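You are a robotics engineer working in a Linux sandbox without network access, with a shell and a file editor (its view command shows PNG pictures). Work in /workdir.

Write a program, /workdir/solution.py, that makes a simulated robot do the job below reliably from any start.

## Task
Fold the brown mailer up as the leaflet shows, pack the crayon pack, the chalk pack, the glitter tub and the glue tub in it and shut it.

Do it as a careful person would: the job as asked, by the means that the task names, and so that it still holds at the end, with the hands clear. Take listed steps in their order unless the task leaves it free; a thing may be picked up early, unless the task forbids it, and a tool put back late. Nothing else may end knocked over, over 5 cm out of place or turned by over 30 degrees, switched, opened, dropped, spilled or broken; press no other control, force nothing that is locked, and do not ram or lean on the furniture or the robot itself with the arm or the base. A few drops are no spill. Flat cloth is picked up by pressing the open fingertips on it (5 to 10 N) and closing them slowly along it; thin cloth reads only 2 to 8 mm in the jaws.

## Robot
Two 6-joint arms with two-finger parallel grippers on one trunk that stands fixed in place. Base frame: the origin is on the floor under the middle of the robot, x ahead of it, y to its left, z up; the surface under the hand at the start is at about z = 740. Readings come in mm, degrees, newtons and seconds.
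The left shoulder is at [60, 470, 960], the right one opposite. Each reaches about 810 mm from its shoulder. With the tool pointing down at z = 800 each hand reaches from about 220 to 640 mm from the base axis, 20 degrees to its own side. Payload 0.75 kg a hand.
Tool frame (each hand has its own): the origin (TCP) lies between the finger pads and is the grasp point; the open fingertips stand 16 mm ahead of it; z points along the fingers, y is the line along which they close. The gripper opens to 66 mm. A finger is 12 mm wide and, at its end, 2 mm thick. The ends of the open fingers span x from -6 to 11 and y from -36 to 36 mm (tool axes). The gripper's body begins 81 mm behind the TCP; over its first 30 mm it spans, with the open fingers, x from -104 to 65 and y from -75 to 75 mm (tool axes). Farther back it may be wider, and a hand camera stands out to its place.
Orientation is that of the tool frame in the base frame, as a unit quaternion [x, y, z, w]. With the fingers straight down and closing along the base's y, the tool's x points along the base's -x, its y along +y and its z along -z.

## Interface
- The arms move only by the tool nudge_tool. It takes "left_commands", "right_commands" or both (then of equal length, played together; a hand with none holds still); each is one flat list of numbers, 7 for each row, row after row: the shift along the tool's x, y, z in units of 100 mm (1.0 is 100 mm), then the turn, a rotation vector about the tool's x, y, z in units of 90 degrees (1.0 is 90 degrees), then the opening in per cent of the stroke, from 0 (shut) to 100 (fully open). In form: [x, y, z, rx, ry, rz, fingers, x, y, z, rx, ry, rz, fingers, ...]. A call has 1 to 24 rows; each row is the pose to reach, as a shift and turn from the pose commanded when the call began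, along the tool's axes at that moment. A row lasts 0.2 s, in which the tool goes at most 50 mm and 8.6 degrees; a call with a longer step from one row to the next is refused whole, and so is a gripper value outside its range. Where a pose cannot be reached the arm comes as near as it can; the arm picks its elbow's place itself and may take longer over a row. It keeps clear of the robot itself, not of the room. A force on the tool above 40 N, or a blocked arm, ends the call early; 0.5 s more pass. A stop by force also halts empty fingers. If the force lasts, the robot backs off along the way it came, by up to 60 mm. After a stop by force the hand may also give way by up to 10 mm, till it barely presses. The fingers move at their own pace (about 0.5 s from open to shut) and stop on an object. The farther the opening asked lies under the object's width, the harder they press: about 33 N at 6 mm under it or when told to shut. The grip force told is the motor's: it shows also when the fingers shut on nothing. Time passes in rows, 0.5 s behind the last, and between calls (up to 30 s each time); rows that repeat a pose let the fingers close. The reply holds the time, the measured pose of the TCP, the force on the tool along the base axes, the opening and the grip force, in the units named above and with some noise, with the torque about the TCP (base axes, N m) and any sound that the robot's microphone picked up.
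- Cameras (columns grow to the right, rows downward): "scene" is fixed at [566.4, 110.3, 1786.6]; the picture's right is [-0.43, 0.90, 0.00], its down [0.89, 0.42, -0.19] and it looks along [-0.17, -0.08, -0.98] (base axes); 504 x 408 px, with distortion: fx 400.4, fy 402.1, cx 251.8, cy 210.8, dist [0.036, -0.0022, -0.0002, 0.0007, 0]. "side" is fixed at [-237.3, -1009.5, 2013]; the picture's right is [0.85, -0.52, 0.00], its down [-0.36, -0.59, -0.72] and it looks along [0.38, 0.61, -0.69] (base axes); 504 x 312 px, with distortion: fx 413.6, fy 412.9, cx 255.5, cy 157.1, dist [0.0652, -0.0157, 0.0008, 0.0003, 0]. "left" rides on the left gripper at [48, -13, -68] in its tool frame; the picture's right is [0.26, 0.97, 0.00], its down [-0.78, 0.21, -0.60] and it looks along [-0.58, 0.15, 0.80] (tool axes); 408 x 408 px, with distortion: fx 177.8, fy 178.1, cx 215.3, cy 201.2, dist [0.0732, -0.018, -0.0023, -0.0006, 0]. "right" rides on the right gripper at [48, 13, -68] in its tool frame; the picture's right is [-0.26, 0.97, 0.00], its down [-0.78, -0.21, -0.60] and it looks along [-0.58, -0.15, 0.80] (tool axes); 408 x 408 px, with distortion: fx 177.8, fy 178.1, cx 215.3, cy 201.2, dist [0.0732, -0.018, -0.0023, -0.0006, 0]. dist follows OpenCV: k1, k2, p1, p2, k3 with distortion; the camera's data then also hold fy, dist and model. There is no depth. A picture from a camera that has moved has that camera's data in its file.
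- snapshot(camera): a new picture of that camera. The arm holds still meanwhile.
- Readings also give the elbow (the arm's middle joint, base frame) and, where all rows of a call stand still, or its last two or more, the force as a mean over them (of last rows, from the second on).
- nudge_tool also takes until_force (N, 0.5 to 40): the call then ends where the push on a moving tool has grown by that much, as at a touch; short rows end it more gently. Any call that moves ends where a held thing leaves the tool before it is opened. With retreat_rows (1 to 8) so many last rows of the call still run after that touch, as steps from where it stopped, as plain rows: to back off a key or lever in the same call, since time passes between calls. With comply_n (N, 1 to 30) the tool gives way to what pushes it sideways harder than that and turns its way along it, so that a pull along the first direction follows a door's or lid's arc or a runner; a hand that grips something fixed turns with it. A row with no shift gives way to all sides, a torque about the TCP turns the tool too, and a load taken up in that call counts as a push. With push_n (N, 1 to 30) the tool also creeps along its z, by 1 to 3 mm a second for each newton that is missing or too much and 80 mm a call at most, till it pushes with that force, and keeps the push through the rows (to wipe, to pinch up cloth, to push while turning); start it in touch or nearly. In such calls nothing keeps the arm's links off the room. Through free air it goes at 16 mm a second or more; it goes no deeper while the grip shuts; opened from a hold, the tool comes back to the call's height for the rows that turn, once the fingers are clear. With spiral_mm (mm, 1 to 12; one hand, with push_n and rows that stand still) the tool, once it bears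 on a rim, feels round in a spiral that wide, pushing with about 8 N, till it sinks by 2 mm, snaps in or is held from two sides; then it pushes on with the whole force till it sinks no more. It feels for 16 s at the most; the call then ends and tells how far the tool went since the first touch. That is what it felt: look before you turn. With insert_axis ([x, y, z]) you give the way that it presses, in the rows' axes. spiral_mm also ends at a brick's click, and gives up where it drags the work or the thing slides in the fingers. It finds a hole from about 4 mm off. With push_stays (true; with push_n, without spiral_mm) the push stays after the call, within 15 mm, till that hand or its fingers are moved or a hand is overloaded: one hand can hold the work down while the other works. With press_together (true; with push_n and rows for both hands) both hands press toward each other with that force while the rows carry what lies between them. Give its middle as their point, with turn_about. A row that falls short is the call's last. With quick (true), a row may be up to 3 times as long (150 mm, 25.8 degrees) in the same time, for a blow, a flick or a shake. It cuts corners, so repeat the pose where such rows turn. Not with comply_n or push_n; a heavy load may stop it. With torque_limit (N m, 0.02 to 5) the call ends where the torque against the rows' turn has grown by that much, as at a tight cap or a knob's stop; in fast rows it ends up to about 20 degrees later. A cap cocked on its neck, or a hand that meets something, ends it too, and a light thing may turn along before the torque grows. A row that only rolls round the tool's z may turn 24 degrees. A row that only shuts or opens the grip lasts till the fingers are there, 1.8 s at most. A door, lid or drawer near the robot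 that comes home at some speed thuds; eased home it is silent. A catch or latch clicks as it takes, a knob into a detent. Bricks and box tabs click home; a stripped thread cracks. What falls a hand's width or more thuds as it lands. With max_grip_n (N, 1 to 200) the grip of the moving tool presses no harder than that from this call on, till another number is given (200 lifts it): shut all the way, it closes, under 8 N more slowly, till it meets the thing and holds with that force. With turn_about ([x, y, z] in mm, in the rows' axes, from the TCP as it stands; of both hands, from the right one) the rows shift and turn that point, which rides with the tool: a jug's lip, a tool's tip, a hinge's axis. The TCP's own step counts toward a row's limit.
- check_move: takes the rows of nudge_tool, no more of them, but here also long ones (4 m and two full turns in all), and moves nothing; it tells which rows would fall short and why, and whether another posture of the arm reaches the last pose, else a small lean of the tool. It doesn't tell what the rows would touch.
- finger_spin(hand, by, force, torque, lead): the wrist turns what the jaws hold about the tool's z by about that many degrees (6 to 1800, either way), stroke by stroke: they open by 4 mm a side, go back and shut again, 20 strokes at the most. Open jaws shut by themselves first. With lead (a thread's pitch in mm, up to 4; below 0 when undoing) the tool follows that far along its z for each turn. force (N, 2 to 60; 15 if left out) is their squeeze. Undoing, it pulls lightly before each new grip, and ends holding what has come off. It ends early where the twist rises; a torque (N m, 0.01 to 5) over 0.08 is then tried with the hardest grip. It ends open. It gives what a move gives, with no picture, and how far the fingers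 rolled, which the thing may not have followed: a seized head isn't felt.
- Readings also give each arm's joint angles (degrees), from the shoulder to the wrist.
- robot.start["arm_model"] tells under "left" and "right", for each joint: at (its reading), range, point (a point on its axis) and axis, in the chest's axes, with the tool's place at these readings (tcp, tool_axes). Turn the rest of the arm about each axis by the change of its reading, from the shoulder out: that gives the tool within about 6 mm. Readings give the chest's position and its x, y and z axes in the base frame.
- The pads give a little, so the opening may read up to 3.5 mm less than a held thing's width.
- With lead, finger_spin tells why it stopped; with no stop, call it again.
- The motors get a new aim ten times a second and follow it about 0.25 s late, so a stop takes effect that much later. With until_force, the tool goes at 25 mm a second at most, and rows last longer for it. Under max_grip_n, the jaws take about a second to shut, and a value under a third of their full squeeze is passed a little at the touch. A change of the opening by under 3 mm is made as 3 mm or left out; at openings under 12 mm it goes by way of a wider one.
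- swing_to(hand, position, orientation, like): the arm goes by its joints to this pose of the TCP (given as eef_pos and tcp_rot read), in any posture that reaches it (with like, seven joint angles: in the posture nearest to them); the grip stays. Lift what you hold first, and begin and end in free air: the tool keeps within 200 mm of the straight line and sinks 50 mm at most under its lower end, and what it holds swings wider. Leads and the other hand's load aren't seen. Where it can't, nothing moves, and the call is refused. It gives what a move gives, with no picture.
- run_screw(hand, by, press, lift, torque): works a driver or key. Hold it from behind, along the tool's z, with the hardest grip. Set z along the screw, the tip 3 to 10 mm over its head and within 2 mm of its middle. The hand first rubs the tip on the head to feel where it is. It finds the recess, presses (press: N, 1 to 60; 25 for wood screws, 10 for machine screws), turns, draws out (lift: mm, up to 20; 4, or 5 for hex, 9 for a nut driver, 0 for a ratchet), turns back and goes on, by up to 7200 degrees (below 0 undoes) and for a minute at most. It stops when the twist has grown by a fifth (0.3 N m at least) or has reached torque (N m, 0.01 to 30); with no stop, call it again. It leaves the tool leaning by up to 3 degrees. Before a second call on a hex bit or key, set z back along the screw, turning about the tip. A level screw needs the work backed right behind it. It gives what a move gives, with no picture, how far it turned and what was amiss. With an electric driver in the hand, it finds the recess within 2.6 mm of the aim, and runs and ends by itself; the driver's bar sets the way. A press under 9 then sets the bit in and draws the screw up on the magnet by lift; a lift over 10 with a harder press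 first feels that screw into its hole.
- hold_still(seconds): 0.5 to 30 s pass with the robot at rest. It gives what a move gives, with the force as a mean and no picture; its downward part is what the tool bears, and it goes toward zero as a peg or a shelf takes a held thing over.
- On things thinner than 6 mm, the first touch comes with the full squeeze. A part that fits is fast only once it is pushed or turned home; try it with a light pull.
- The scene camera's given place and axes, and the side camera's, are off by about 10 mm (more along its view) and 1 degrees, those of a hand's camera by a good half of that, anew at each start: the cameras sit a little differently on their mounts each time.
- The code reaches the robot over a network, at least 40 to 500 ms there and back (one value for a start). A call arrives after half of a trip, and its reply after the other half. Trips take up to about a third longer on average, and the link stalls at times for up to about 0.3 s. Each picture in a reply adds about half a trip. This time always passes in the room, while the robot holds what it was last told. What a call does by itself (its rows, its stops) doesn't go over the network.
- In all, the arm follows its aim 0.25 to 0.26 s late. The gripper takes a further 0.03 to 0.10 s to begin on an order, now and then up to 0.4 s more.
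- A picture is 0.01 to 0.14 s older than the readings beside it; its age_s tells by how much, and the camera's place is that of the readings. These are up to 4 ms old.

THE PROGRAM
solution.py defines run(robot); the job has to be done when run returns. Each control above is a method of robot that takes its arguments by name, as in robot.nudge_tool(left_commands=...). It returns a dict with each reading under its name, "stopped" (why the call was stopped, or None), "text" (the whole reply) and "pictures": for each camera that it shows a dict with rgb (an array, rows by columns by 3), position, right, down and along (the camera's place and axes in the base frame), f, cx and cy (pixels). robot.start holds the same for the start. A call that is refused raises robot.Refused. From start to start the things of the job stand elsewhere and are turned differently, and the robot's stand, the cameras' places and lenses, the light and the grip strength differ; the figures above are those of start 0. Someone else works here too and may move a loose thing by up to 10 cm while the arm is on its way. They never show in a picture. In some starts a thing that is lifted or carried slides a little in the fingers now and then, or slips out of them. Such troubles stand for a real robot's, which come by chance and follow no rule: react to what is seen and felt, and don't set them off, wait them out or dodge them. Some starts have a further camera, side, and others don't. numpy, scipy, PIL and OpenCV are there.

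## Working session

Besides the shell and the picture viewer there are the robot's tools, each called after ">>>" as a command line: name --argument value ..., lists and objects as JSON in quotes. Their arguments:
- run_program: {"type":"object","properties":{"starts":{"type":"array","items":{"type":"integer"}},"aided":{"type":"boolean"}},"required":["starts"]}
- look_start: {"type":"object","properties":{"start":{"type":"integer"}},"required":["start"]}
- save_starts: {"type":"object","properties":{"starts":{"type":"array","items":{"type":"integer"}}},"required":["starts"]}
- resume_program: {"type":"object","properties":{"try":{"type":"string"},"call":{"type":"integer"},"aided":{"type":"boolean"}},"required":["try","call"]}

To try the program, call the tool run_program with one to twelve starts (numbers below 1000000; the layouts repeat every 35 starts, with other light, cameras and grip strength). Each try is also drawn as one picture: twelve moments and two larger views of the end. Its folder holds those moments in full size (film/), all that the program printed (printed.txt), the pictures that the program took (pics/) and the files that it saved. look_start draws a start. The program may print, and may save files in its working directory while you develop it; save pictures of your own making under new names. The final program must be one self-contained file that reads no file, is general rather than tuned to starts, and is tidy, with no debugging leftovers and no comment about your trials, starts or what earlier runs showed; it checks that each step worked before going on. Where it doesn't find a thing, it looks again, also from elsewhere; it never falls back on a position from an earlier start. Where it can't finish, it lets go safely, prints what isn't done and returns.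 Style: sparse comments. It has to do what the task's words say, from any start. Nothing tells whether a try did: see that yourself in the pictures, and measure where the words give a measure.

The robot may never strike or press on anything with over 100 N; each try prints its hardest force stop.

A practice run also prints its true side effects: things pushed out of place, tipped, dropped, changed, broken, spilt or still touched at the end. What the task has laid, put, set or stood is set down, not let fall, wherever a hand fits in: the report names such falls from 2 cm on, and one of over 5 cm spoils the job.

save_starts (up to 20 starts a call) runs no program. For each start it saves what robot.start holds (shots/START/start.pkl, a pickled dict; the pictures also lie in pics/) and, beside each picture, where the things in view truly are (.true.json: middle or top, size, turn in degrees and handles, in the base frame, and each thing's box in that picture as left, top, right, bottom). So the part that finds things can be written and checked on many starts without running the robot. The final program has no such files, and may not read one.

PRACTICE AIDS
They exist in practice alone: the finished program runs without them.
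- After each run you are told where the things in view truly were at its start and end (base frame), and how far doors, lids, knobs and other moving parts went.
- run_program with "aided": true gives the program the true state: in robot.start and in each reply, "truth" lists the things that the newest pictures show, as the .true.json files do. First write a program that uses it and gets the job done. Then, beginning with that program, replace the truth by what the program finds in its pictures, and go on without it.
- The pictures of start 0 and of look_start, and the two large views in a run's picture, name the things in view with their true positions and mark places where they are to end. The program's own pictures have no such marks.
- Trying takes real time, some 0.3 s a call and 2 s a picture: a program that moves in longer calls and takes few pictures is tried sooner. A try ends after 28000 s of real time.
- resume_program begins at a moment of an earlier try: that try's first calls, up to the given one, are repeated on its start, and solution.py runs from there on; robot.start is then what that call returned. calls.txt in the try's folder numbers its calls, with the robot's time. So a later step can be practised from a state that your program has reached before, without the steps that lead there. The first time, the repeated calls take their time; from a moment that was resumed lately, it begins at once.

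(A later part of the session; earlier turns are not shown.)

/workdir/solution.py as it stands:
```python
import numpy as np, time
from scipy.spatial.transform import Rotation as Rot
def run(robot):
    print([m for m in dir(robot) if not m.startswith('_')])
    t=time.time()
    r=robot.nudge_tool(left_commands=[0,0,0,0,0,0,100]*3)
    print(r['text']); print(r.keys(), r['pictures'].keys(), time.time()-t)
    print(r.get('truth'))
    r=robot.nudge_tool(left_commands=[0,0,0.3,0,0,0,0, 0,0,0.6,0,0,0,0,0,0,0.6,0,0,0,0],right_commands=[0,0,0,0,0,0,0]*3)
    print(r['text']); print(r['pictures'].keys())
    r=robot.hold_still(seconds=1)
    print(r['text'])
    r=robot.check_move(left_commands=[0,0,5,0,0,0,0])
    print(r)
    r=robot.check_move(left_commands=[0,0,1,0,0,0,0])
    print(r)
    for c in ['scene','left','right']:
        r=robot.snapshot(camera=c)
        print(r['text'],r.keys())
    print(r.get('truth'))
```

>>> run_program --starts '[0]' --aided true

```text
start 0: the program ran to its end; ended at 7 s after 8 calls; force stops 0; side effects: none; picture: runs/003_start0/film.png
truly, at the start (base frame, mm): brown mailer middle [378.0, 123.0, 741.0], turned -67.0 degrees; crayon pack middle [447.0, -299.0, 753.0], turned 161.0 degrees; brown mailer inside top [382.0, 125.0, 743.0], turned -67.0 degrees; chalk pack middle [373.0, -269.0, 753.0], turned 156.0 degrees; glitter tub middle [485.0, -206.0, 756.0], turned 158.0 degrees; glue tub middle [411.0, -176.0, 756.0], turned 158.0 degrees; brown mailer front wall middle [293.0, 87.0, 741.0], turned to 0.0 degrees (shut 90.0, open 0.0); brown mailer right front ear middle [343.0, -30.0, 741.0], turned to -0.0 degrees (shut 90.0, open 0.0); brown mailer right outer wall middle [430.0, -1.0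, 741.0], turned to 0.0 degrees (shut 90.0, open 0.0); brown mailer right wall top middle [444.0, -33.0, 741.0], turned to 0.0 degrees (shut 90.0, open 0.0); brown mailer back wall middle [464.0, 159.0, 741.0], turned to -0.0 degrees (shut 90.0, open 0.0); brown mailer right back ear middle [512.0, 41.0, 741.0], turned to 0.0 degrees (shut 90.0, open 0.0); brown mailer right inner wall middle [457.0, -65.0, 741.0], turned to 0.0 degrees (shut 90.0, open 0.0); brown mailer left front ear middle [244.0, 205.0, 741.0], turned to -0.0 degrees (shut 90.0, open 0.0); brown mailer left outer wall middle [326.0, 248.0, 741.0], turned to 0.0 degrees (shut 90.0, open 0.0); brown mailer left wall top middle [312.0, 280.0, 741.0], turned to 0.0 degrees (shut 90.0, open 0.0)
truly, at the end (base frame, mm): brown mailer middle [378.0, 123.0, 741.0], turned -67.0 degrees; crayon pack middle [447.0, -299.0, 753.0], turned 161.0 degrees; brown mailer inside top [382.0, 125.0, 743.0], turned -67.0 degrees; chalk pack middle [373.0, -269.0, 753.0], turned 156.0 degrees; glitter tub middle [485.0, -206.0, 756.0], turned 158.0 degrees; glue tub middle [411.0, -176.0, 756.0], turned 158.0 degrees; brown mailer front wall middle [293.0, 87.0, 741.0], turned to 0.0 degrees (shut 90.0, open 0.0); brown mailer right front ear middle [343.0, -30.0, 741.0], turned to -0.0 degrees (shut 90.0, open 0.0); brown mailer right outer wall middle [430.0, -1.0, 741.0], turned to 0.0 degrees (shut 90.0, open 0.0); brown mailer right wall top middle [444.0, -33.0, 741.0], turned to 0.0 degrees (shut 90.0, open 0.0); brown mailer back wall middle [464.0, 159.0, 741.0], turned to -0.0 degrees (shut 90.0, open 0.0); brown mailer right back ear middle [512.0, 41.0, 741.0], turned to 0.0 degrees (shut 90.0, open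 0.0); brown mailer right inner wall middle [457.0, -65.0, 741.0], turned to 0.0 degrees (shut 90.0, open 0.0); brown mailer left front ear middle [244.0, 205.0, 741.0], turned to -0.0 degrees (shut 90.0, open 0.0); brown mailer left outer wall middle [326.0, 248.0, 741.0], turned to 0.0 degrees (shut 90.0, open 0.0); brown mailer left wall top middle [312.0, 280.0, 741.0], turned to 0.0 degrees (shut 90.0, open 0.0)
truly, parts that move: brown mailer front wall turns from 90 (shut) to 0 (open) degrees: 0 at the start, 0 to 0 on the way, 0 at the end; brown mailer right front ear turns from 90 (shut) to 0 (open) degrees: -0 at the start, -0 to -0 on the way, -0 at the end; brown mailer right outer wall turns from 90 (shut) to 0 (open) degrees: 0 at the start, 0 to 0 on the way, 0 at the end; brown mailer right wall top turns from 90 (shut) to 0 (open) degrees: 0 at the start, 0 to 0 on the way, 0 at the end; brown mailer back wall turns from 90 (shut) to 0 (open) degrees: -0 at the start, -0 to -0 on the way, -0 at the end; brown mailer right back ear turns from 90 (shut) to 0 (open) degrees: 0 at the start, 0 to 0 on the way, 0 at the end; brown mailer right inner wall turns from 90 (shut) to 0 (open) degrees: 0 at the start, 0 to 0 on the way, 0 at the end; brown mailer left front ear turns from 90 (shut) to 0 (open) degrees: -0 at the start, -0 to -0 on the way, -0 at the end
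], 'size': [162.0, 96.0], 'yaw': -67.0}, {'name': 'chalk pack', 'centre': [373.0, -269.0, 753.0], 'size': [44.0, 82.0, 18.0], 'yaw': 156.0, 'tilt': 0, 'foot_top_z': [744.0, 762.0]}, {'name': 'glitter tub', 'centre': [485.0, -206.0, 756.0], 'size': [38.0, 38.0, 25.0], 'yaw': 158.0, 'tilt': 0, 'foot_top_z': [744.0, 769.0]}, {'name': 'glue tub', 'centre': [411.0, -176.0, 756.0], 'size': [38.0, 38.0, 25.0], 'yaw': 158.0, 'tilt': 0, 'foot_top_z': [744.0, 769.0]}, {'name': 'brown mailer front wall', 'centre': [293.0, 87.0, 741.0], 'moves': 'turns', 'axis': [-0.39, 0.92, 0.0], 'pivot': [321.0, 99.0, 741.0], 'now': 0.0, 'shut_open': [90.0, 0.0]}, {'name': 'brown mailer right front ear', 'centre': [343.0, -30.0, 741.0], 'handles': [[355.0, -49.0, 741.0]], 'moves': 'turns', 'axis': [-0.92, -0.39, 0.0], 'pivot': [330.0, -5.0, 741.0], 'now': -0.0, 'shut_open': [90.0, 0.0]}, {'name': 'brown mailer right outer wall', 'centre': [430.0, -1.0, 741.0], 'moves': 'turns', 'axis': [-0.92, -0.39, 0.0], 'pivot': [418.0, 28.0, 741.0], 'now': 0.0, 'shut_open': [90.0, 0.0]}, {'name': 'brown mailer right wall top', 'centre': [444.0, -33.0, 741.0], 'moves': 'turns', 'axis': [-0.92, -0.39, 0.0], 'pivot': [443.0, -30.0, 741.0], 'now': 0.0, 'shut_open': [90.0, 0.0]}, {'name': 'brown mailer back wall', 'centre': [464.0, 159.0, 741.0], 'moves': 'turns', 'axis': [0.39, -0.92, 0.0], 'pivot': [435.0, 147.0, 741.0], 'now': -0.0, 'shut_open': [90.0, 0.0]}, {'name': 'brown mailer right back ear', 'centre': [512.0, 41.0, 741.0], 'handles': [[517.0, 20.0, 741.0]], 'moves': 'turns', 'axis': [-0.92, -0.39, 0.0], 'pivot': [503.0, 68.0, 741.0], 'now': 0.0, 'shut_open': [90.0, 0.0]}, {'name': 'brown mailer right inner wall', 'centre': [457.0, -65.0, 741.0], 'handles': [[466.0, -86.0, 741.0]], 'moves': 'turns', 'axis':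 [-0.92, -0.39, 0.0], 'pivot': [445.0, -36.0, 741.0], 'now': 0.0, 'shut_open': [90.0, 0.0]}, {'name': 'brown mailer left front ear', 'centre': [244.0, 205.0, 741.0], 'handles': [[239.0, 227.0, 741.0]], 'moves': 'turns', 'axis': [0.92, 0.39, 0.0], 'pivot': [253.0, 179.0, 741.0], 'now': -0.0, 'shut_open': [90.0, 0.0]}, {'name': 'brown mailer left outer wall', 'centre': [326.0, 248.0, 741.0], 'moves': 'turns', 'axis': [0.92, 0.39, 0.0], 'pivot': [338.0, 218.0, 741.0], 'now': 0.0, 'shut_open': [90.0, 0.0]}, {'name': 'brown mailer left wall top', 'centre': [312.0, 280.0, 741.0], 'moves': 'turns', 'axis': [0.92, 0.39, 0.0], 'pivot': [314.0, 277.0, 741.0], 'now': 0.0, 'shut_open': [90.0, 0.0]}]
```

```bash
cd /workdir; ls -R runs/003_start0; cut -c1-400 runs/003_start0/printed.txt; cat runs/003_start0/calls.txt
```

```text
runs/003_start0:
calls.txt
film
film.png
pics
printed.txt
solution.py

runs/003_start0/film:
00_0s.png
01_0s.png
02_5s.png
03_5s.png
04_5s.png
05_5s.png
06_6s.png
07_6s.png
08_6s.png
09_6s.png
10_7s.png
11_7s.png

runs/003_start0/pics:
000_left.json
000_left.png
000_right.json
000_right.png
000_scene.json
000_scene.png
000_side.json
000_side.png
007_scene.json
007_scene.png
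008_left.json
008_left.png
009_right.json
009_right.png
['Refused', 'start']
clock: 1.3
left_eef_pos: [345.2, 69.0, 994.3]
left_tcp_rot: [0.003, 1.0, 0.006, -0.005]
left_wrist_force: [4.3, -6.8, 2.7]
left_mean force: [4.55, -6.88, 3.04]
left_wrist_torque: [0.24, 0.1, 0.05]
left_grip_width: 66.1
left_grip_force: 0.0
left_joint angles: [54.5, 28.5, 0.0, 61.7, 0.1, 90.8, 54.2]
left_elbow: [172.9, 311.0, 1195.0]
right_eef_pos: [307.7, -173.8, 1070.5]
right_tcp_rot: [-0.002, 1.0, -0.006, -0.004]
right_wrist_force: [2.4, 2.8, 3.7]
right_mean force: [2.86, 3.67, 3.34]
right_wrist_torque: [-0.2, 0.15, 0.01]
right_grip_width: 66.1
right_grip_force: 0.1
right_joint angles: [50.1, 5.8, 0.0, 80.8, 0.0, 94.2, 49.9]
right_elbow: [117.0, -401.0, 1252.0]
left joints allow a turn about the tool's z of: [230.0, -120.0]
chest position: [0.0, -0.1, 959.9]
chest axes: [[1.0, 0.0, 0.0], [0.0, 1.0, 0.0], [0.0, 0.0, 1.0]]
dict_keys(['stopped', 'text', 'clock', 'left_eef_pos', 'left_tcp_rot', 'left_wrist_force', 'left_mean force', 'left_wrist_torque', 'left_grip_width', 'left_grip_force', 'left_joint angles', 'left_elbow', 'right_eef_pos', 'right_tcp_rot', 'right_wrist_force', 'right_mean force', 'right_wrist_torque', 'right_grip_width', 'right_grip_force', 'right_joint angles', 'right_elbow', "left joints allow a t
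[{'name': 'brown mailer', 'centre': [378.0, 123.0, 741.0], 'size': [206.0, 123.0, 3.0], 'yaw': -67.0, 'tilt': 0, 'foot_top_z': [740.0, 743.0]}, {'name': 'crayon pack', 'centre': [447.0, -299.0, 753.0], 'size': [44.0, 82.0, 18.0], 'yaw': 161.0, 'tilt': 0, 'foot_top_z': [744.0, 762.0]}, {'name': 'brown mailer inside', 'top': [382.0, 125.0, 743.0], 'size': [162.0, 96.0], 'yaw': -67.0}, {'name': 'chal
clock: 2.8
left_eef_pos: [346.3, 67.9, 941.7]
left_tcp_rot: [0.003, 1.0, 0.003, -0.001]
left_wrist_force: [0.2, -1.3, 4.8]
left_wrist_torque: [0.27, 0.05, 0.01]
left_grip_width: 0.0
left_grip_force: 25.6
left_joint angles: [54.6, 29.4, 0.0, 70.4, 0.0, 80.5, 54.2]
left_elbow: [174.9, 308.0, 1192.2]
right_eef_pos: [307.7, -173.9, 1070.4]
right_tcp_rot: [-0.002, 1.0, -0.006, -0.004]
right_wrist_force: [1.3, 0.9, 1.3]
right_wrist_torque: [-0.02, 0.01, 0.01]
right_grip_width: 0.0
right_grip_force: 24.5
right_joint angles: [50.1, 5.8, 0.0, 80.8, 0.0, 94.2, 49.9]
right_elbow: [117.0, -401.0, 1252.0]
left joints allow a turn about the tool's z of: [230.0, -120.0]
right joints allow a turn about the tool's z of: [120.0, -220.0]
chest position: [0.0, -0.1, 959.9]
chest axes: [[1.0, 0.0, 0.0], [0.0, 1.0, 0.0], [0.0, 0.0, 1.0]]
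dict_keys([])
clock: 4.7
left_eef_pos: [346.2, 68.1, 941.2]
left_tcp_rot: [0.003, 1.0, 0.003, -0.001]
left_wrist_force: [0.5, -0.3, 3.4]
left_mean force: [0.23, -0.59, 4.03]
left_wrist_torque: [0.27, 0.05, 0.03]
left_grip_width: 0.0
left_grip_force: 25.4
left_joint angles: [54.6, 29.4, 0.0, 70.5, 0.0, 80.5, 54.2]
left_elbow: [174.9, 308.0, 1192.2]
right_eef_pos: [307.7, -173.9, 1070.4]
right_tcp_rot: [-0.002, 1.0, -0.006, -0.004]
right_wrist_force: [1.2, 1.1, 0.0]
right_mean force: [0.96, 1.14, 0.34]
right_wrist_torque: [0.0, -0.02, -0.01]
right_grip_width: 0.0
right_grip_force: 24.4
right_joint angles: [50.1, 5.8, 0.0, 80.8, 0.0, 94.2, 49.9]
right_elbow: [117.0, -401.0, 1252.0]
chest position: [0.0, -0.1, 959.9]
chest axes: [[1.0, 0.0, 0.0], [0.0, 1.0, 0.0], [0.0, 0.0, 1.0]]
{'stopped': None, 'text': 'left hand would fall short: row 1 (row 1: joint 2 at its end (1 is at the shoulder); short by 134.0 mm and 0.0 degrees; no clear posture reaches the last pose from here)', 'left hand would fall short': 'row 1 (row 1: joint 2 at its end (1 is at the shoulder); short by 134.0 mm and 0.0 degrees; no clear posture reaches the last pose from here)', 'truth': [{'name': 'brown 
{'stopped': None, 'text': 'every row is in reach', 'every row is in reach': '', 'truth': [{'name': 'brown mailer', 'centre': [378.0, 123.0, 741.0], 'size': [206.0, 123.0, 3.0], 'yaw': -67.0, 'tilt': 0, 'foot_top_z': [740.0, 743.0]}, {'name': 'crayon pack', 'centre': [447.0, -299.0, 753.0], 'size': [44.0, 82.0, 18.0], 'yaw': 161.0, 'tilt': 0, 'foot_top_z': [744.0, 762.0]}, {'name': 'brown mailer in
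taken dict_keys(['stopped', 'text', 'taken', 'truth', 'pictures'])
taken dict_keys(['stopped', 'text', 'taken', 'truth', 'pictures'])
taken dict_keys(['stopped', 'text', 'taken', 'truth', 'pictures'])
[{'name': 'brown mailer', 'centre': [378.0, 123.0, 741.0], 'size': [206.0, 123.0, 3.0], 'yaw': -67.0, 'tilt': 0, 'foot_top_z': [740.0, 743.0]}, {'name': 'crayon pack', 'centre': [447.0, -299.0, 753.0], 'size': [44.0, 82.0, 18.0], 'yaw': 161.0, 'tilt': 0, 'foot_top_z': [744.0, 762.0]}, {'name': 'brown mailer inside', 'top': [382.0, 125.0, 743.0], 'size': [162.0, 96.0], 'yaw': -67.0}, {'name': 'chal
1 1.3 s nudge_tool
2 2.8 s nudge_tool
3 4.7 s hold_still
4 5.0 s check_move
5 5.4 s check_move
6 5.8 s snapshot
7 6.3 s snapshot
8 6.9 s snapshot
```

View /workdir/runs/003_start0/film.png

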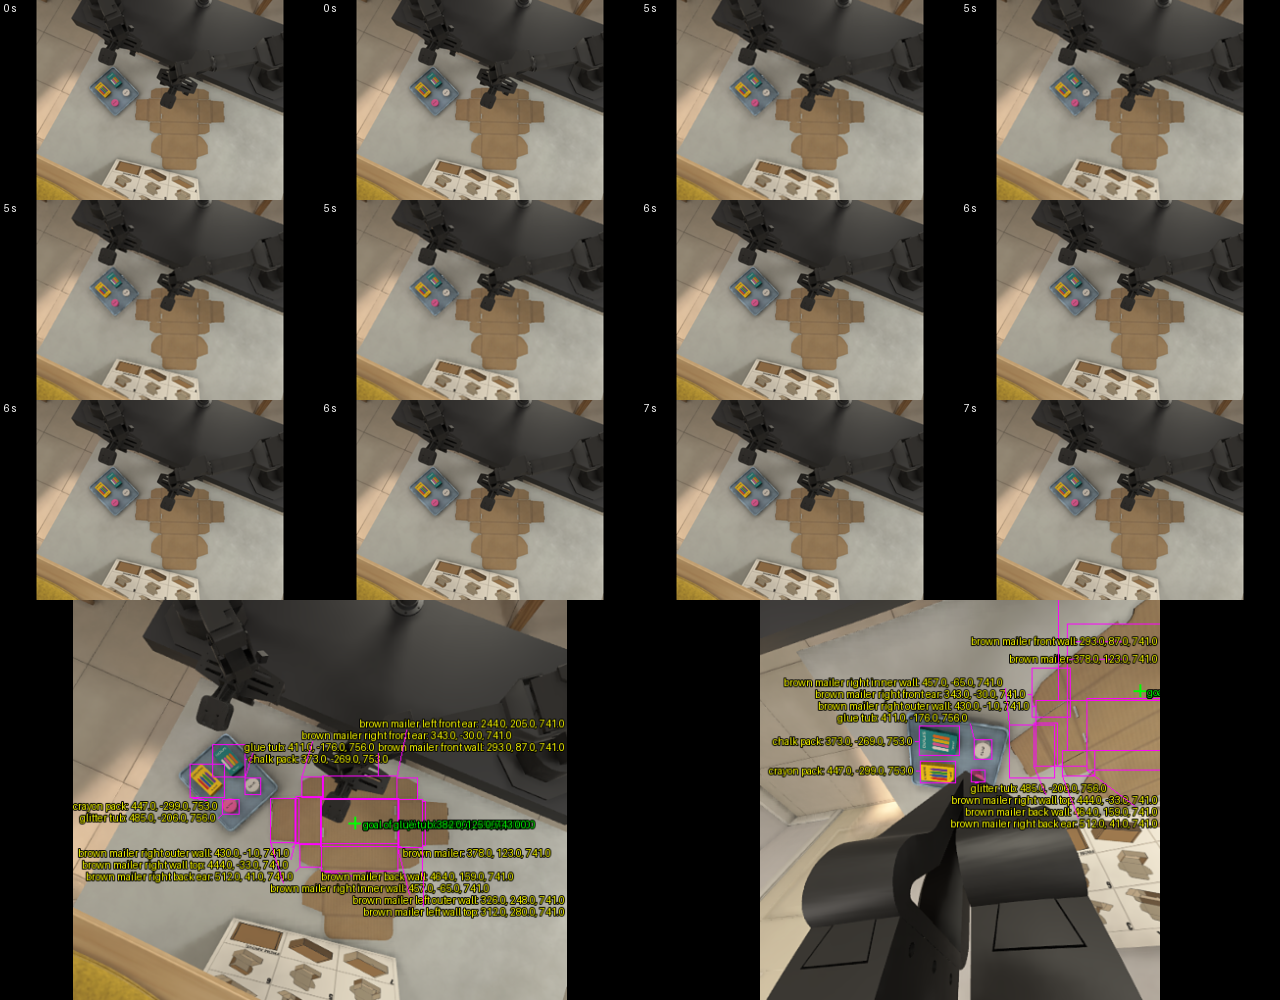

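```bash
cd /workdir; python3 - <<'E'
import cv2,numpy as np
f=['runs/003_start0/pics/000_left.png','runs/003_start0/pics/008_left.png','runs/003_start0/pics/000_right.png','runs/003_start0/pics/009_right.png']
def g(i): return (255*(i/255.)**0.6).astype(np.uint8)
a=np.hstack([g(cv2.imread(x)) for x in f])
b=np.hstack([g(cv2.imread(f'shots/{s}/pics/000_left.png')) for s in (1,2,3,4)])
c=np.hstack([g(cv2.imread(f'shots/{s}/pics/000_right.png')) for s in (1,2,3,4)])
cv2.imwrite('tmp/a.png',np.vstack([a,b,c]))
E
```

```text
(no output)
```

View /workdir/tmp/a.png

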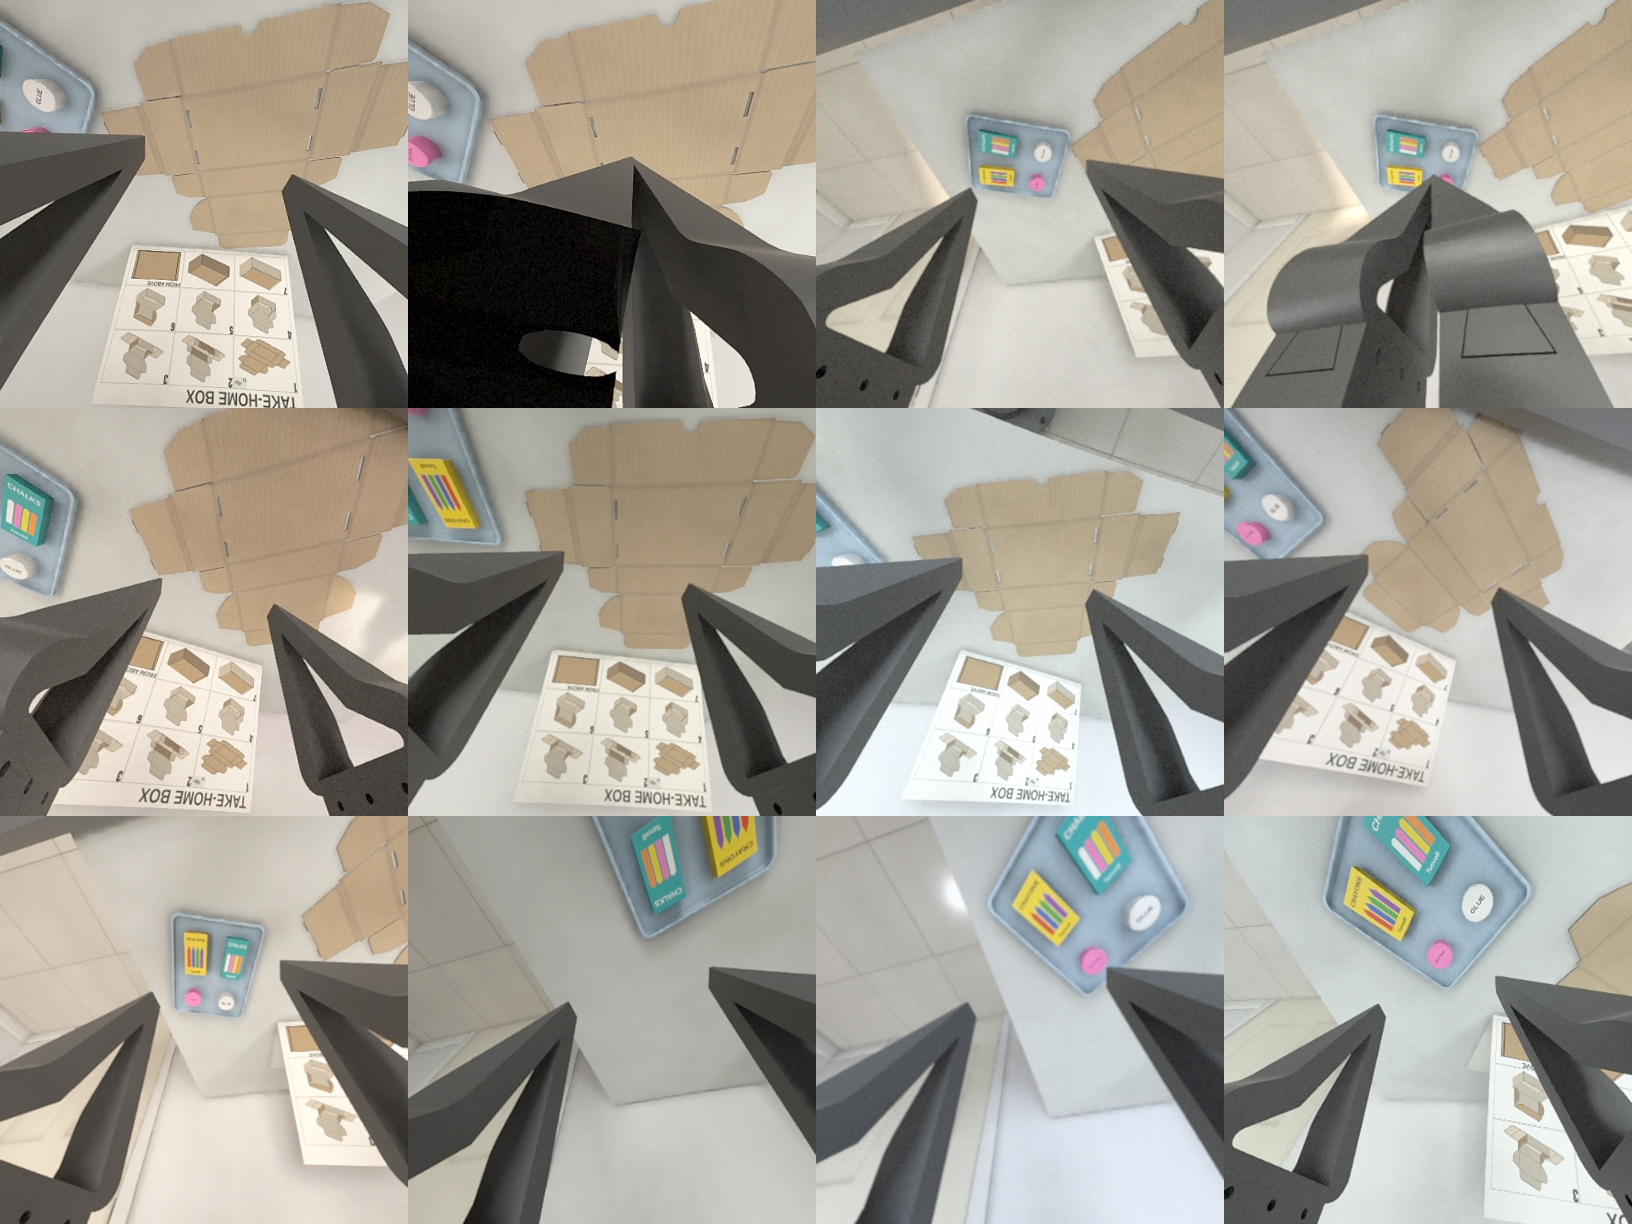

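```bash
cd /workdir; python3 - <<'E'
import pickle,numpy as np
from scipy.spatial.transform import Rotation as Rot
np.set_printoptions(precision=2,suppress=True)
for s in range(0,35,5):
    d=pickle.load(open(f'shots/{s}/start.pkl','rb'))
    for h in ['left','right']:
        R=Rot.from_quat(d[h+'_tcp_rot']).as_matrix(); c=d['pictures'][h]
        print(s,h,d[h+'_eef_pos'],R.T@(c['position']-d[h+'_eef_pos']),R.T@c['along'],R.T@c['right'],c['f'],c['cx'],c['cy'],c['dist'], d['arm_model'][h]['point'][1],d['chest position'])
E
cat > lib0.py <<'E'
import numpy as np, time, cv2, pickle
from scipy.spatial.transform import Rotation as Rot, Slerp
np.set_printoptions(precision=1,suppress=True,linewidth=150)
Z=np.array([0,0,1.])
def unit(v):
    v=np.asarray(v,float); return v/np.linalg.norm(v)
def rot(axis,deg): return Rot.from_rotvec(unit(axis)*np.radians(deg)).as_matrix()
def frame(z,y=None,x=None):
    z=unit(z)
    if y is not None:
        x=unit(np.cross(y,z)); y=np.cross(z,x)
    else:
        y=unit(np.cross(z,x)); x=np.cross(y,z)
    return np.column_stack([x,y,z])
def angle(Ra,Rb): return np.degrees(Rot.from_matrix(Ra.T@Rb).magnitude())
class Hand:
    def __init__(s,name,r):
        s.name=name; s.read(r); s.p=s.mp.copy(); s.R=s.mR.copy(); s.g=100 if s.w>64 else s.w/0.66
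    def read(s,r):
        n=s.name
        if n+'_eef_pos' not in r: return
        s.mp=np.array(r[n+'_eef_pos'],float); s.mR=Rot.from_quat(r[n+'_tcp_rot']).as_matrix()
        s.f=np.array(r.get(n+'_mean force',r[n+'_wrist_force'])); s.w=r[n+'_grip_width']; s.q=np.array(r[n+'_joint angles']); s.gf=r[n+'_grip_force']
class Bot:
    def __init__(s,robot):
        s.robot=robot; s.L=Hand('left',robot.start); s.R=Hand('right',robot.start); s.last=robot.start; s.n=0
        s.truth={t['name']:t for t in robot.start.get('truth',[])}
    def take(s,r):
        s.n+=1
        s.last=r; s.L.read(r); s.R.read(r)
        for t in r.get('truth',[]): s.truth[t['name']]=t
        if r.get('stopped'): print('STOP',s.n,r['stopped'])
        for k in r:
            if 'sound' in k or 'heard' in k: print('SOUND',s.n,k,r[k])
        return r
    def rows(s,h,way,step,turn):
        out=[]; p,R,g=h.p,h.R,h.g
        for w in way:
            p1=p if w[0] is None else np.asarray(w[0],float); R1=R if w[1] is None else w[1]
            g1=g if len(w)<3 or w[2] is None else w[2]
            n=max(1,int(np.ceil(max(np.linalg.norm(p1-p)/step,angle(R,R1)/turn))))
            rv=Rot.from_matrix(R.T@R1).as_rotvec()
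            for i in range(1,n+1):
                out.append((p+(p1-p)*i/n,R@Rot.from_rotvec(rv*i/n).as_matrix(),g1))
            p,R,g=p1,R1,g1
        return out
    def move(s,plan,step=30,turn=7,hold=0,**kw):
        rows={h:s.rows(h,w,step,turn) for h,w in plan.items()}
        n=max(len(v) for v in rows.values())+hold
        for v in rows.values(): v+= [v[-1]]*(n-len(v))
        for i in range(0,n,24):
            args={}
            for h,v in rows.items():
                flat=[]
                for p,R,g in v[i:i+24]:
                    flat+=list(h.R.T@(p-h.p)/100)+list(Rot.from_matrix(h.R.T@R).as_rotvec()/(np.pi/2))+[g]
                args[h.name+'_commands']=[float(x) for x in flat]
            r=s.take(s.robot.nudge_tool(**args,**kw))
            for h,v in rows.items():
                h.p,h.R,h.g=v[min(i+24,n)-1]
            if r['stopped']:
                print(r['text'])
                for h in rows: h.p,h.R=h.mp.copy(),h.mR.copy()
                return r
        return r
    def go(s,h,p=None,R=None,g=None,**kw):
        return s.move({h:[(p,R,g)]},**kw)
    def snap(s,c):
        r=s.take(s.robot.snapshot(camera=c)); return r['pictures'][c]
    def show(s,h,tag=''):
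        print(s.n,tag,h.name,'cmd',h.p,'err',h.mp-h.p,'rot',np.degrees(Rot.from_matrix(h.mR@h.R.T).as_rotvec()),'f',h.f,'w',h.w,'q',h.q)
    def angles(s):
        print(s.n,{k[13:]:t['now'] for k,t in s.truth.items() if 'now' in t}, s.truth['brown mailer']['centre'],s.truth['brown mailer']['yaw'],s.truth['brown mailer']['tilt'])
E
cat > exp.py <<'E'
def run(robot):
    b=Bot(robot); L,R=b.L,b.R
    RR=frame([0,0,-1],y=[0,1,0])
    # left camera looks horizontally toward the right hand
    RL=frame([0,-0.8,-0.6],x=[0,0.6,-0.8])
    b.move({L:[([380,110,960],RL,100)],R:[([380,-90,950],RR,100)]},hold=2)
    b.show(L);b.show(R)
    log=[]
    for yaw,g in [(0,100),(45,100),(90,100),(90,0),(-45,0),(-90,0),(0,0)]:
        b.go(R,None,rot(Z,yaw)@RR,g,hold=2); b.show(R)
        pic=b.snap('left'); log.append((pic,R.mp,R.mR,R.w))
    pickle.dump(log,open('log.pkl','wb'))
E
cat lib0.py exp.py > solution.py
```

```text
0 left [345.4, 69.3, 994.4] [ 47.   -12.33 -67.81] [-0.58  0.15  0.8 ] [ 0.26  0.97 -0.  ] 177.8 215.3 201.2 [ 0.07 -0.02 -0.   -0.    0.  ] [60.0, 470.0, 0.0] [0.0, -0.1, 959.9]
0 right [307.7, -173.9, 1070.6] [ 47.39  13.48 -67.49] [-0.58 -0.15  0.8 ] [-0.26  0.97  0.  ] 177.8 215.3 201.2 [ 0.07 -0.02 -0.   -0.    0.  ] [60.0, -470.0, 0.0] [0.0, -0.1, 959.9]
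5 left [338.4, 97.7, 1000.7] [ 47.02 -12.61 -67.46] [-0.58  0.15  0.8 ] [ 0.26  0.97 -0.  ] 177.8 215.3 201.2 [ 0.07 -0.02 -0.   -0.    0.  ] [60.0, 470.0, 0.0] [-0.0, -0.1, 960.0]
5 right [351.2, -225.9, 1059.0] [ 47.19  13.15 -67.75] [-0.58 -0.15  0.8 ] [-0.26  0.97  0.  ] 177.8 215.3 201.2 [ 0.07 -0.02 -0.   -0.    0.  ] [60.0, -470.0, 0.0] [-0.0, -0.1, 960.0]
10 left [284.3, 48.3, 1060.8] [ 46.73 -12.9  -67.43] [-0.58  0.15  0.8 ] [0.26 0.97 0.  ] 177.8 215.3 201.2 [ 0.07 -0.02 -0.   -0.    0.  ] [60.0, 470.0, 0.0] [0.0, -0.1, 960.1]
10 right [376.5, -274.2, 995.5] [ 46.95  13.25 -67.14] [-0.58 -0.15  0.8 ] [-0.26  0.97  0.  ] 177.8 215.3 201.2 [ 0.07 -0.02 -0.   -0.    0.  ] [60.0, -470.0, 0.0] [0.0, -0.1, 960.1]
15 left [386.9, 154.7, 966.7] [ 47.63 -13.67 -67.2 ] [-0.58  0.15  0.8 ] [0.26 0.97 0.  ] 177.8 215.3 201.2 [ 0.07 -0.02 -0.   -0.    0.  ] [60.0, 470.0, 0.0] [-0.0, 0.1, 959.8]
15 right [332.4, -117.0, 1037.5] [ 46.47  12.07 -67.58] [-0.58 -0.15  0.8 ] [-0.26  0.97  0.  ] 177.8 215.3 201.2 [ 0.07 -0.02 -0.   -0.    0.  ] [60.0, -470.0, 0.0] [-0.0, 0.1, 959.8]
20 left [341.3, 89.2, 1016.2] [ 47.   -12.44 -67.21] [-0.58  0.15  0.8 ] [ 0.26  0.97 -0.  ] 177.8 215.3 201.2 [ 0.07 -0.02 -0.   -0.    0.  ] [60.0, 470.0, 0.0] [0.1, 0.0, 959.9]
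20 right [436.5, -293.7, 978.6] [ 47.52  13.29 -67.42] [-0.58 -0.15  0.8 ] [-0.26  0.97 -0.  ] 177.8 215.3 201.2 [ 0.07 -0.02 -0.   -0.    0.  ] [60.0, -470.0, 0.0] [0.1, 0.0, 959.9]
25 left [334.7, 112.1, 1020.0] [ 47.86 -11.94 -67.19] [-0.58  0.15  0.8 ] [ 0.26  0.97 -0.  ] 177.8 215.3 201.2 [ 0.07 -0.02 -0.   -0.    0.  ] [60.0, 470.0, 0.0] [-0.1, 0.0, 959.9]
25 right [450.0, -302.9, 985.9] [ 48.3   13.22 -67.68] [-0.58 -0.15  0.8 ] [-0.26  0.97  0.  ] 177.8 215.3 201.2 [ 0.07 -0.02 -0.   -0.    0.  ] [60.0, -470.0, 0.0] [-0.1, 0.0, 959.9]
30 left [279.9, 69.8, 1066.3] [ 46.44 -12.26 -67.18] [-0.58  0.16  0.8 ] [ 0.26  0.97 -0.  ] 177.8 215.3 201.2 [ 0.07 -0.02 -0.   -0.    0.  ] [60.0, 470.0, 0.0] [-0.0, 0.2, 960.0]
30 right [320.5, -147.8, 1066.0] [ 47.28  13.58 -67.19] [-0.58 -0.15  0.8 ] [-0.26  0.97 -0.  ] 177.8 215.3 201.2 [ 0.07 -0.02 -0.   -0.    0.  ] [60.0, -470.0, 0.0] [-0.0, 0.2, 960.0]
```

>>> run_program --starts '[0]' --aided true

```text
start 0: the program ran to its end; ended at 29 s after 15 calls; force stops 0; side effects: none; picture: runs/004_start0/film.png
truly, at the start (base frame, mm): brown mailer middle [378.0, 123.0, 741.0], turned -67.0 degrees; crayon pack middle [447.0, -299.0, 753.0], turned 161.0 degrees; brown mailer inside top [382.0, 125.0, 743.0], turned -67.0 degrees; chalk pack middle [373.0, -269.0, 753.0], turned 156.0 degrees; glitter tub middle [485.0, -206.0, 756.0], turned 158.0 degrees; glue tub middle [411.0, -176.0, 756.0], turned 158.0 degrees; brown mailer front wall middle [293.0, 87.0, 741.0], turned to 0.0 degrees (shut 90.0, open 0.0); brown mailer right front ear middle [343.0, -30.0, 741.0], turned to -0.0 degrees (shut 90.0, open 0.0); brown mailer right outer wall middle [430.0, -1.0, 741.0], turned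 to 0.0 degrees (shut 90.0, open 0.0); brown mailer right wall top middle [444.0, -33.0, 741.0], turned to 0.0 degrees (shut 90.0, open 0.0); brown mailer back wall middle [464.0, 159.0, 741.0], turned to -0.0 degrees (shut 90.0, open 0.0); brown mailer right back ear middle [512.0, 41.0, 741.0], turned to 0.0 degrees (shut 90.0, open 0.0); brown mailer right inner wall middle [457.0, -65.0, 741.0], turned to 0.0 degrees (shut 90.0, open 0.0); brown mailer left front ear middle [244.0, 205.0, 741.0], turned to -0.0 degrees (shut 90.0, open 0.0); brown mailer left outer wall middle [326.0, 248.0, 741.0], turned to 0.0 degrees (shut 90.0, open 0.0); brown mailer left wall top middle [312.0, 280.0, 741.0], turned to 0.0 degrees (shut 90.0, open 0.0)
truly, at the end (base frame, mm): brown mailer middle [378.0, 123.0, 741.0], turned -67.0 degrees; crayon pack middle [447.0, -299.0, 753.0], turned 161.0 degrees; brown mailer inside top [382.0, 125.0, 743.0], turned -67.0 degrees; chalk pack middle [373.0, -269.0, 753.0], turned 156.0 degrees; glitter tub middle [485.0, -206.0, 756.0], turned 158.0 degrees; glue tub middle [411.0, -176.0, 756.0], turned 158.0 degrees; brown mailer right front ear middle [343.0, -30.0, 741.0], turned to -0.0 degrees (shut 90.0, open 0.0); brown mailer right inner wall middle [457.0, -65.0, 741.0], turned to 0.0 degrees (shut 90.0, open 0.0); brown mailer right wall top middle [444.0, -33.0, 741.0], turned to 0.0 degrees (shut 90.0, open 0.0); brown mailer right outer wall middle [430.0, -1.0, 741.0], turned to 0.0 degrees (shut 90.0, open 0.0); brown mailer front wall middle [293.0, 87.0, 741.0], turned to 0.0 degrees (shut 90.0, open 0.0); brown mailer back wall middle [464.0, 159.0, 741.0], turned to -0.0 degrees (shut 90.0, open 0.0); brown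 mailer left outer wall middle [326.0, 248.0, 741.0], turned to 0.0 degrees (shut 90.0, open 0.0); goods tray middle [426.0, -245.0, 746.0], turned 158.0 degrees; brown mailer right back ear middle [512.0, 41.0, 741.0], turned to 0.0 degrees (shut 90.0, open 0.0); brown mailer left front ear middle [244.0, 205.0, 741.0], turned to -0.0 degrees (shut 90.0, open 0.0)
truly, parts that move: brown mailer front wall turns from 90 (shut) to 0 (open) degrees: 0 at the start, 0 to 0 on the way, 0 at the end; brown mailer right front ear turns from 90 (shut) to 0 (open) degrees: -0 at the start, -0 to -0 on the way, -0 at the end; brown mailer right outer wall turns from 90 (shut) to 0 (open) degrees: 0 at the start, 0 to 0 on the way, 0 at the end; brown mailer right wall top turns from 90 (shut) to 0 (open) degrees: 0 at the start, 0 to 0 on the way, 0 at the end; brown mailer back wall turns from 90 (shut) to 0 (open) degrees: -0 at the start, -0 to -0 on the way, -0 at the end; brown mailer right back ear turns from 90 (shut) to 0 (open) degrees: 0 at the start, 0 to 0 on the way, 0 at the end; brown mailer right inner wall turns from 90 (shut) to 0 (open) degrees: 0 at the start, 0 to 0 on the way, 0 at the end; brown mailer left front ear turns from 90 (shut) to 0 (open) degrees: -0 at the start, -0 to -0 on the way, -0 at the end
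1  left cmd [380. 110. 960.] err [-0.2 -1.5  5.7] rot [-0.8 -0.8  0.1] f [-0.  -0.4  4.1] w 66.1 q [  32.2   12.     0.   109.7   68.3   47.  -103.1]
1  right cmd [380. -90. 950.] err [ 0.5 -1.1  0.9] rot [-0.2  0.1  0. ] f [-7.3 -8.8 -0.7] w 66.1 q [49.8 29.6  0.  68.3  0.  82.4 49.8]
2  right cmd [380. -90. 950.] err [ 0.6 -0.9  0.9] rot [-0.2  0.1 -0. ] f [-6.4 -8.3 -0.3] w 66.1 q [49.8 29.6  0.  68.2  0.  82.4 49.8]
4  right cmd [380. -90. 950.] err [ 0.8 -0.8  1.3] rot [-0.2  0.2 -0.3] f [ -9.8 -11.7  -3.2] w 66.1 q [49.8 29.7  0.  68.   0.  82.6  5.2]
6  right cmd [380. -90. 950.] err [ 0.8 -0.6  1.3] rot [-0.1  0.2 -0. ] f [0.  0.4 2.2] w 66.1 q [ 49.8  29.7   0.   67.9   0.   82.6 -40.2]
8  right cmd [380. -90. 950.] err [ 0.7 -0.6  1. ] rot [-0.1  0.2  0. ] f [0.2 0.5 1.8] w 0.0 q [ 49.8  29.8   0.   68.    0.   82.5 -40.2]
10  right cmd [380. -90. 950.] err [0.5 0.4 0.8] rot [-0.2  0.1  0.1] f [-3.3 -3.7 -1. ] w 0.0 q [50.  29.8  0.  67.9 -0.1 82.4 94.8]
12  right cmd [380. -90. 950.] err [0.4 0.4 0.7] rot [-0.2 -0.   0.2] f [ 0.3 -0.6  2.2] w 0.0 q [ 50.   29.8   0.   67.9  -0.1  82.5 139.7]
14  right cmd [380. -90. 950.] err [0.4 0.4 0.4] rot [-0.2 -0.  -0.1] f [4.7 4.9 2.9] w 0.0 q [50.  29.8  0.  67.9 -0.1 82.4 50. ]
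```

```bash
cd /workdir; ls runs/004_start0; cat > mont.py <<'E'
import sys,glob,cv2,numpy as np,os
# mont.py run first last [scale] [cols] [camfilter]
a=sys.argv; run=sorted(glob.glob('runs/*'))[-1] if a[1]=='-' else glob.glob(f'runs/{a[1]}*')[0]
lo,hi=int(a[2]),int(a[3]); sc=float(a[4]) if len(a)>4 else 1; cols=int(a[5]) if len(a)>5 else 4; flt=a[6].split(',') if len(a)>6 else None
ims=[]
for f in sorted(glob.glob(run+'/pics/*.png'),key=lambda f:int(os.path.basename(f).split('_')[0])):
    b=os.path.basename(f); n=int(b.split('_')[0])
    if lo<=n<=hi and (not flt or b[:-4].split('_')[1] in flt):
        i=cv2.imread(f); i=(255*(i/255.)**0.75).astype(np.uint8)
        c=np.zeros((408,504 if not flt or 'scene' in flt or 'side' in flt else 408,3),np.uint8); c[:i.shape[0],:i.shape[1]]=i
        c=cv2.resize(c,None,fx=sc,fy=sc,interpolation=cv2.INTER_CUBIC); cv2.putText(c,b[:-4],(3,16),0,0.55,(0,255,255),2); ims.append(c)
while len(ims)%cols: ims.append(ims[0]*0)
cv2.imwrite('tmp/a.png',np.vstack([np.hstack(ims[i:i+cols]) for i in range(0,len(ims),cols)]))
E
python3 mont.py - 1 99 1 4 left
```

```text
calls.txt
film
film.png
log.pkl
pics
printed.txt
solution.py
```

View /workdir/tmp/a.png

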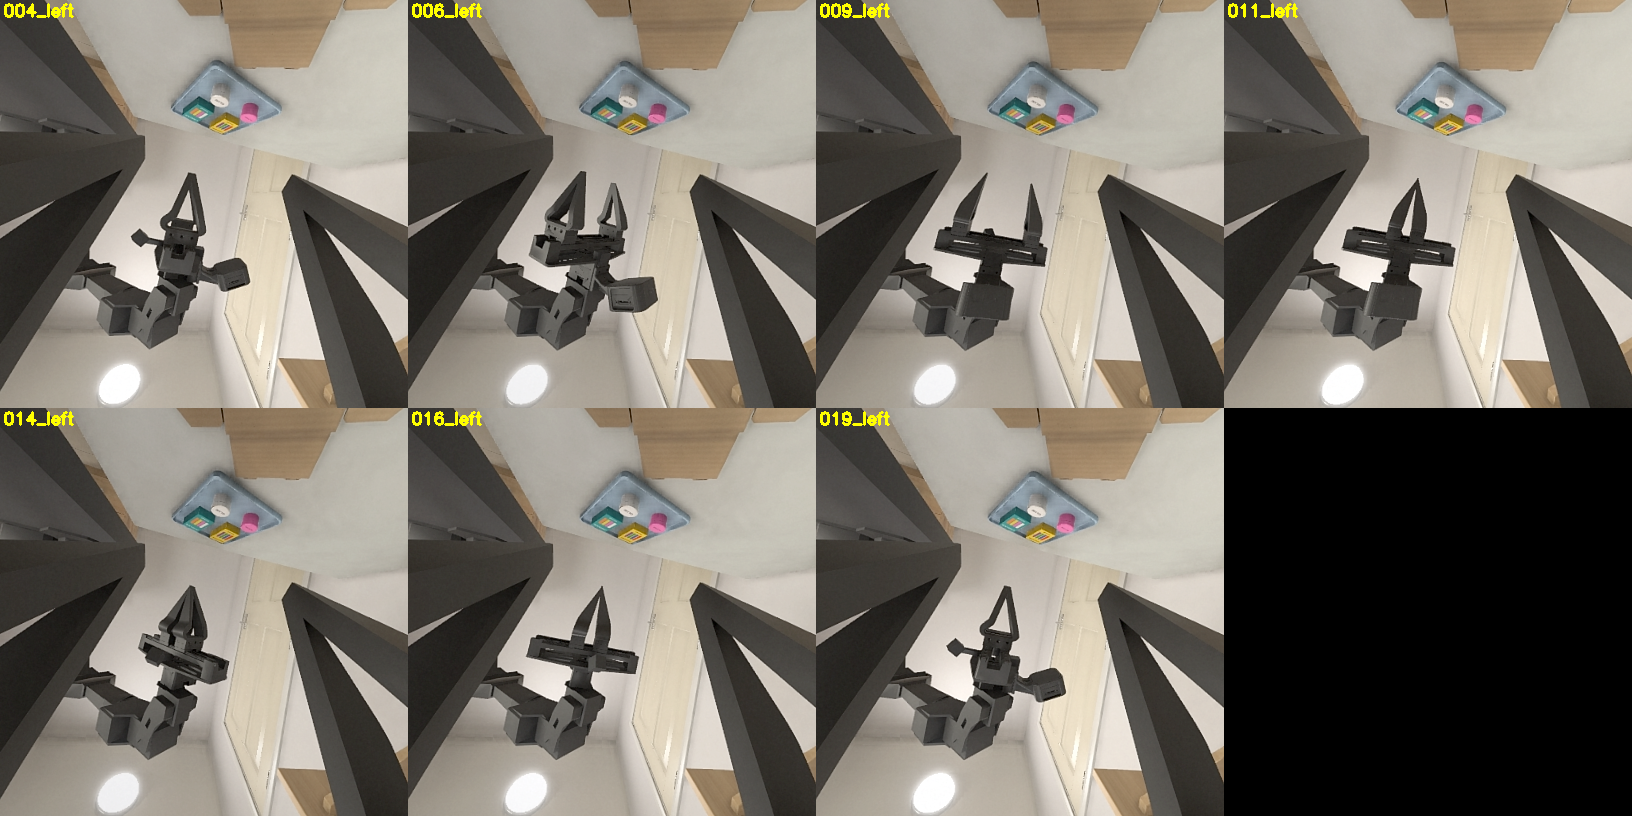

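```bash
cd /workdir; cat > rect.py <<'E'
import numpy as np,cv2
def proj(c,P):
    P=np.asarray(P,float); d=P-c['position']
    x=d@c['right']; y=d@c['down']; z=d@c['along']
    x=x/z;y=y/z; k1,k2,p1,p2,k3=c['dist']; r2=x*x+y*y; k=1+k1*r2+k2*r2*r2
    xd=x*k+2*p1*x*y+p2*(r2+2*x*x); yd=y*k+p1*(r2+2*y*y)+2*p2*x*y
    uv=np.stack([c['f']*xd+c['cx'],c['fy']*yd+c['cy']],-1); uv[(z<=0)|(r2>3.3)]=-999
    return uv
def rect(c,o,a,b,ra,rb,s,grid=20):
    A,B=np.meshgrid(np.arange(ra[0],ra[1],1/s),np.arange(rb[0],rb[1],1/s))
    uv=proj(c,o+A[...,None]*a+B[...,None]*b).astype(np.float32)
    im=cv2.remap(c['rgb'][...,::-1].copy(),uv[...,0],uv[...,1],cv2.INTER_CUBIC)
    im=(255*(im/255.)**0.6).astype(np.uint8)
    if grid:
        ov=im.copy()
        for x in range(int(np.ceil(ra[0]/grid))*grid,int(ra[1]),grid):
            X=int((x-ra[0])*s); cv2.line(ov,(X,0),(X,9999),(0,0,255) if x==0 else (255,128,0),1); cv2.putText(im,str(x),(X-8,10),0,0.35,(0,0,255))
        for y in range(int(np.ceil(rb[0]/grid))*grid,int(rb[1]),grid):
            Y=int((y-rb[0])*s); cv2.line(ov,(0,Y),(9999,Y),(0,0,255) if y==0 else (255,128,0),1); cv2.putText(im,str(y),(0,Y+3),0,0.35,(0,0,255))
        im=cv2.addWeighted(im,0.7,ov,0.3,0)
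    return im
E
python3 - <<'E'
from rect import *
import pickle
log=pickle.load(open('runs/004_start0/log.pkl','rb'))
o=[]
for i,ax in [(6,0),(2,1),(5,1)]:
    c,p,R,w=log[i]
    o.append(rect(c,p,R[:,ax],R[:,2],(-120,100) if ax==0 else (-100,100),(-230,40),3))
cv2.imwrite('tmp/a.png',np.hstack(o))
E
```

```text
(no output)
```

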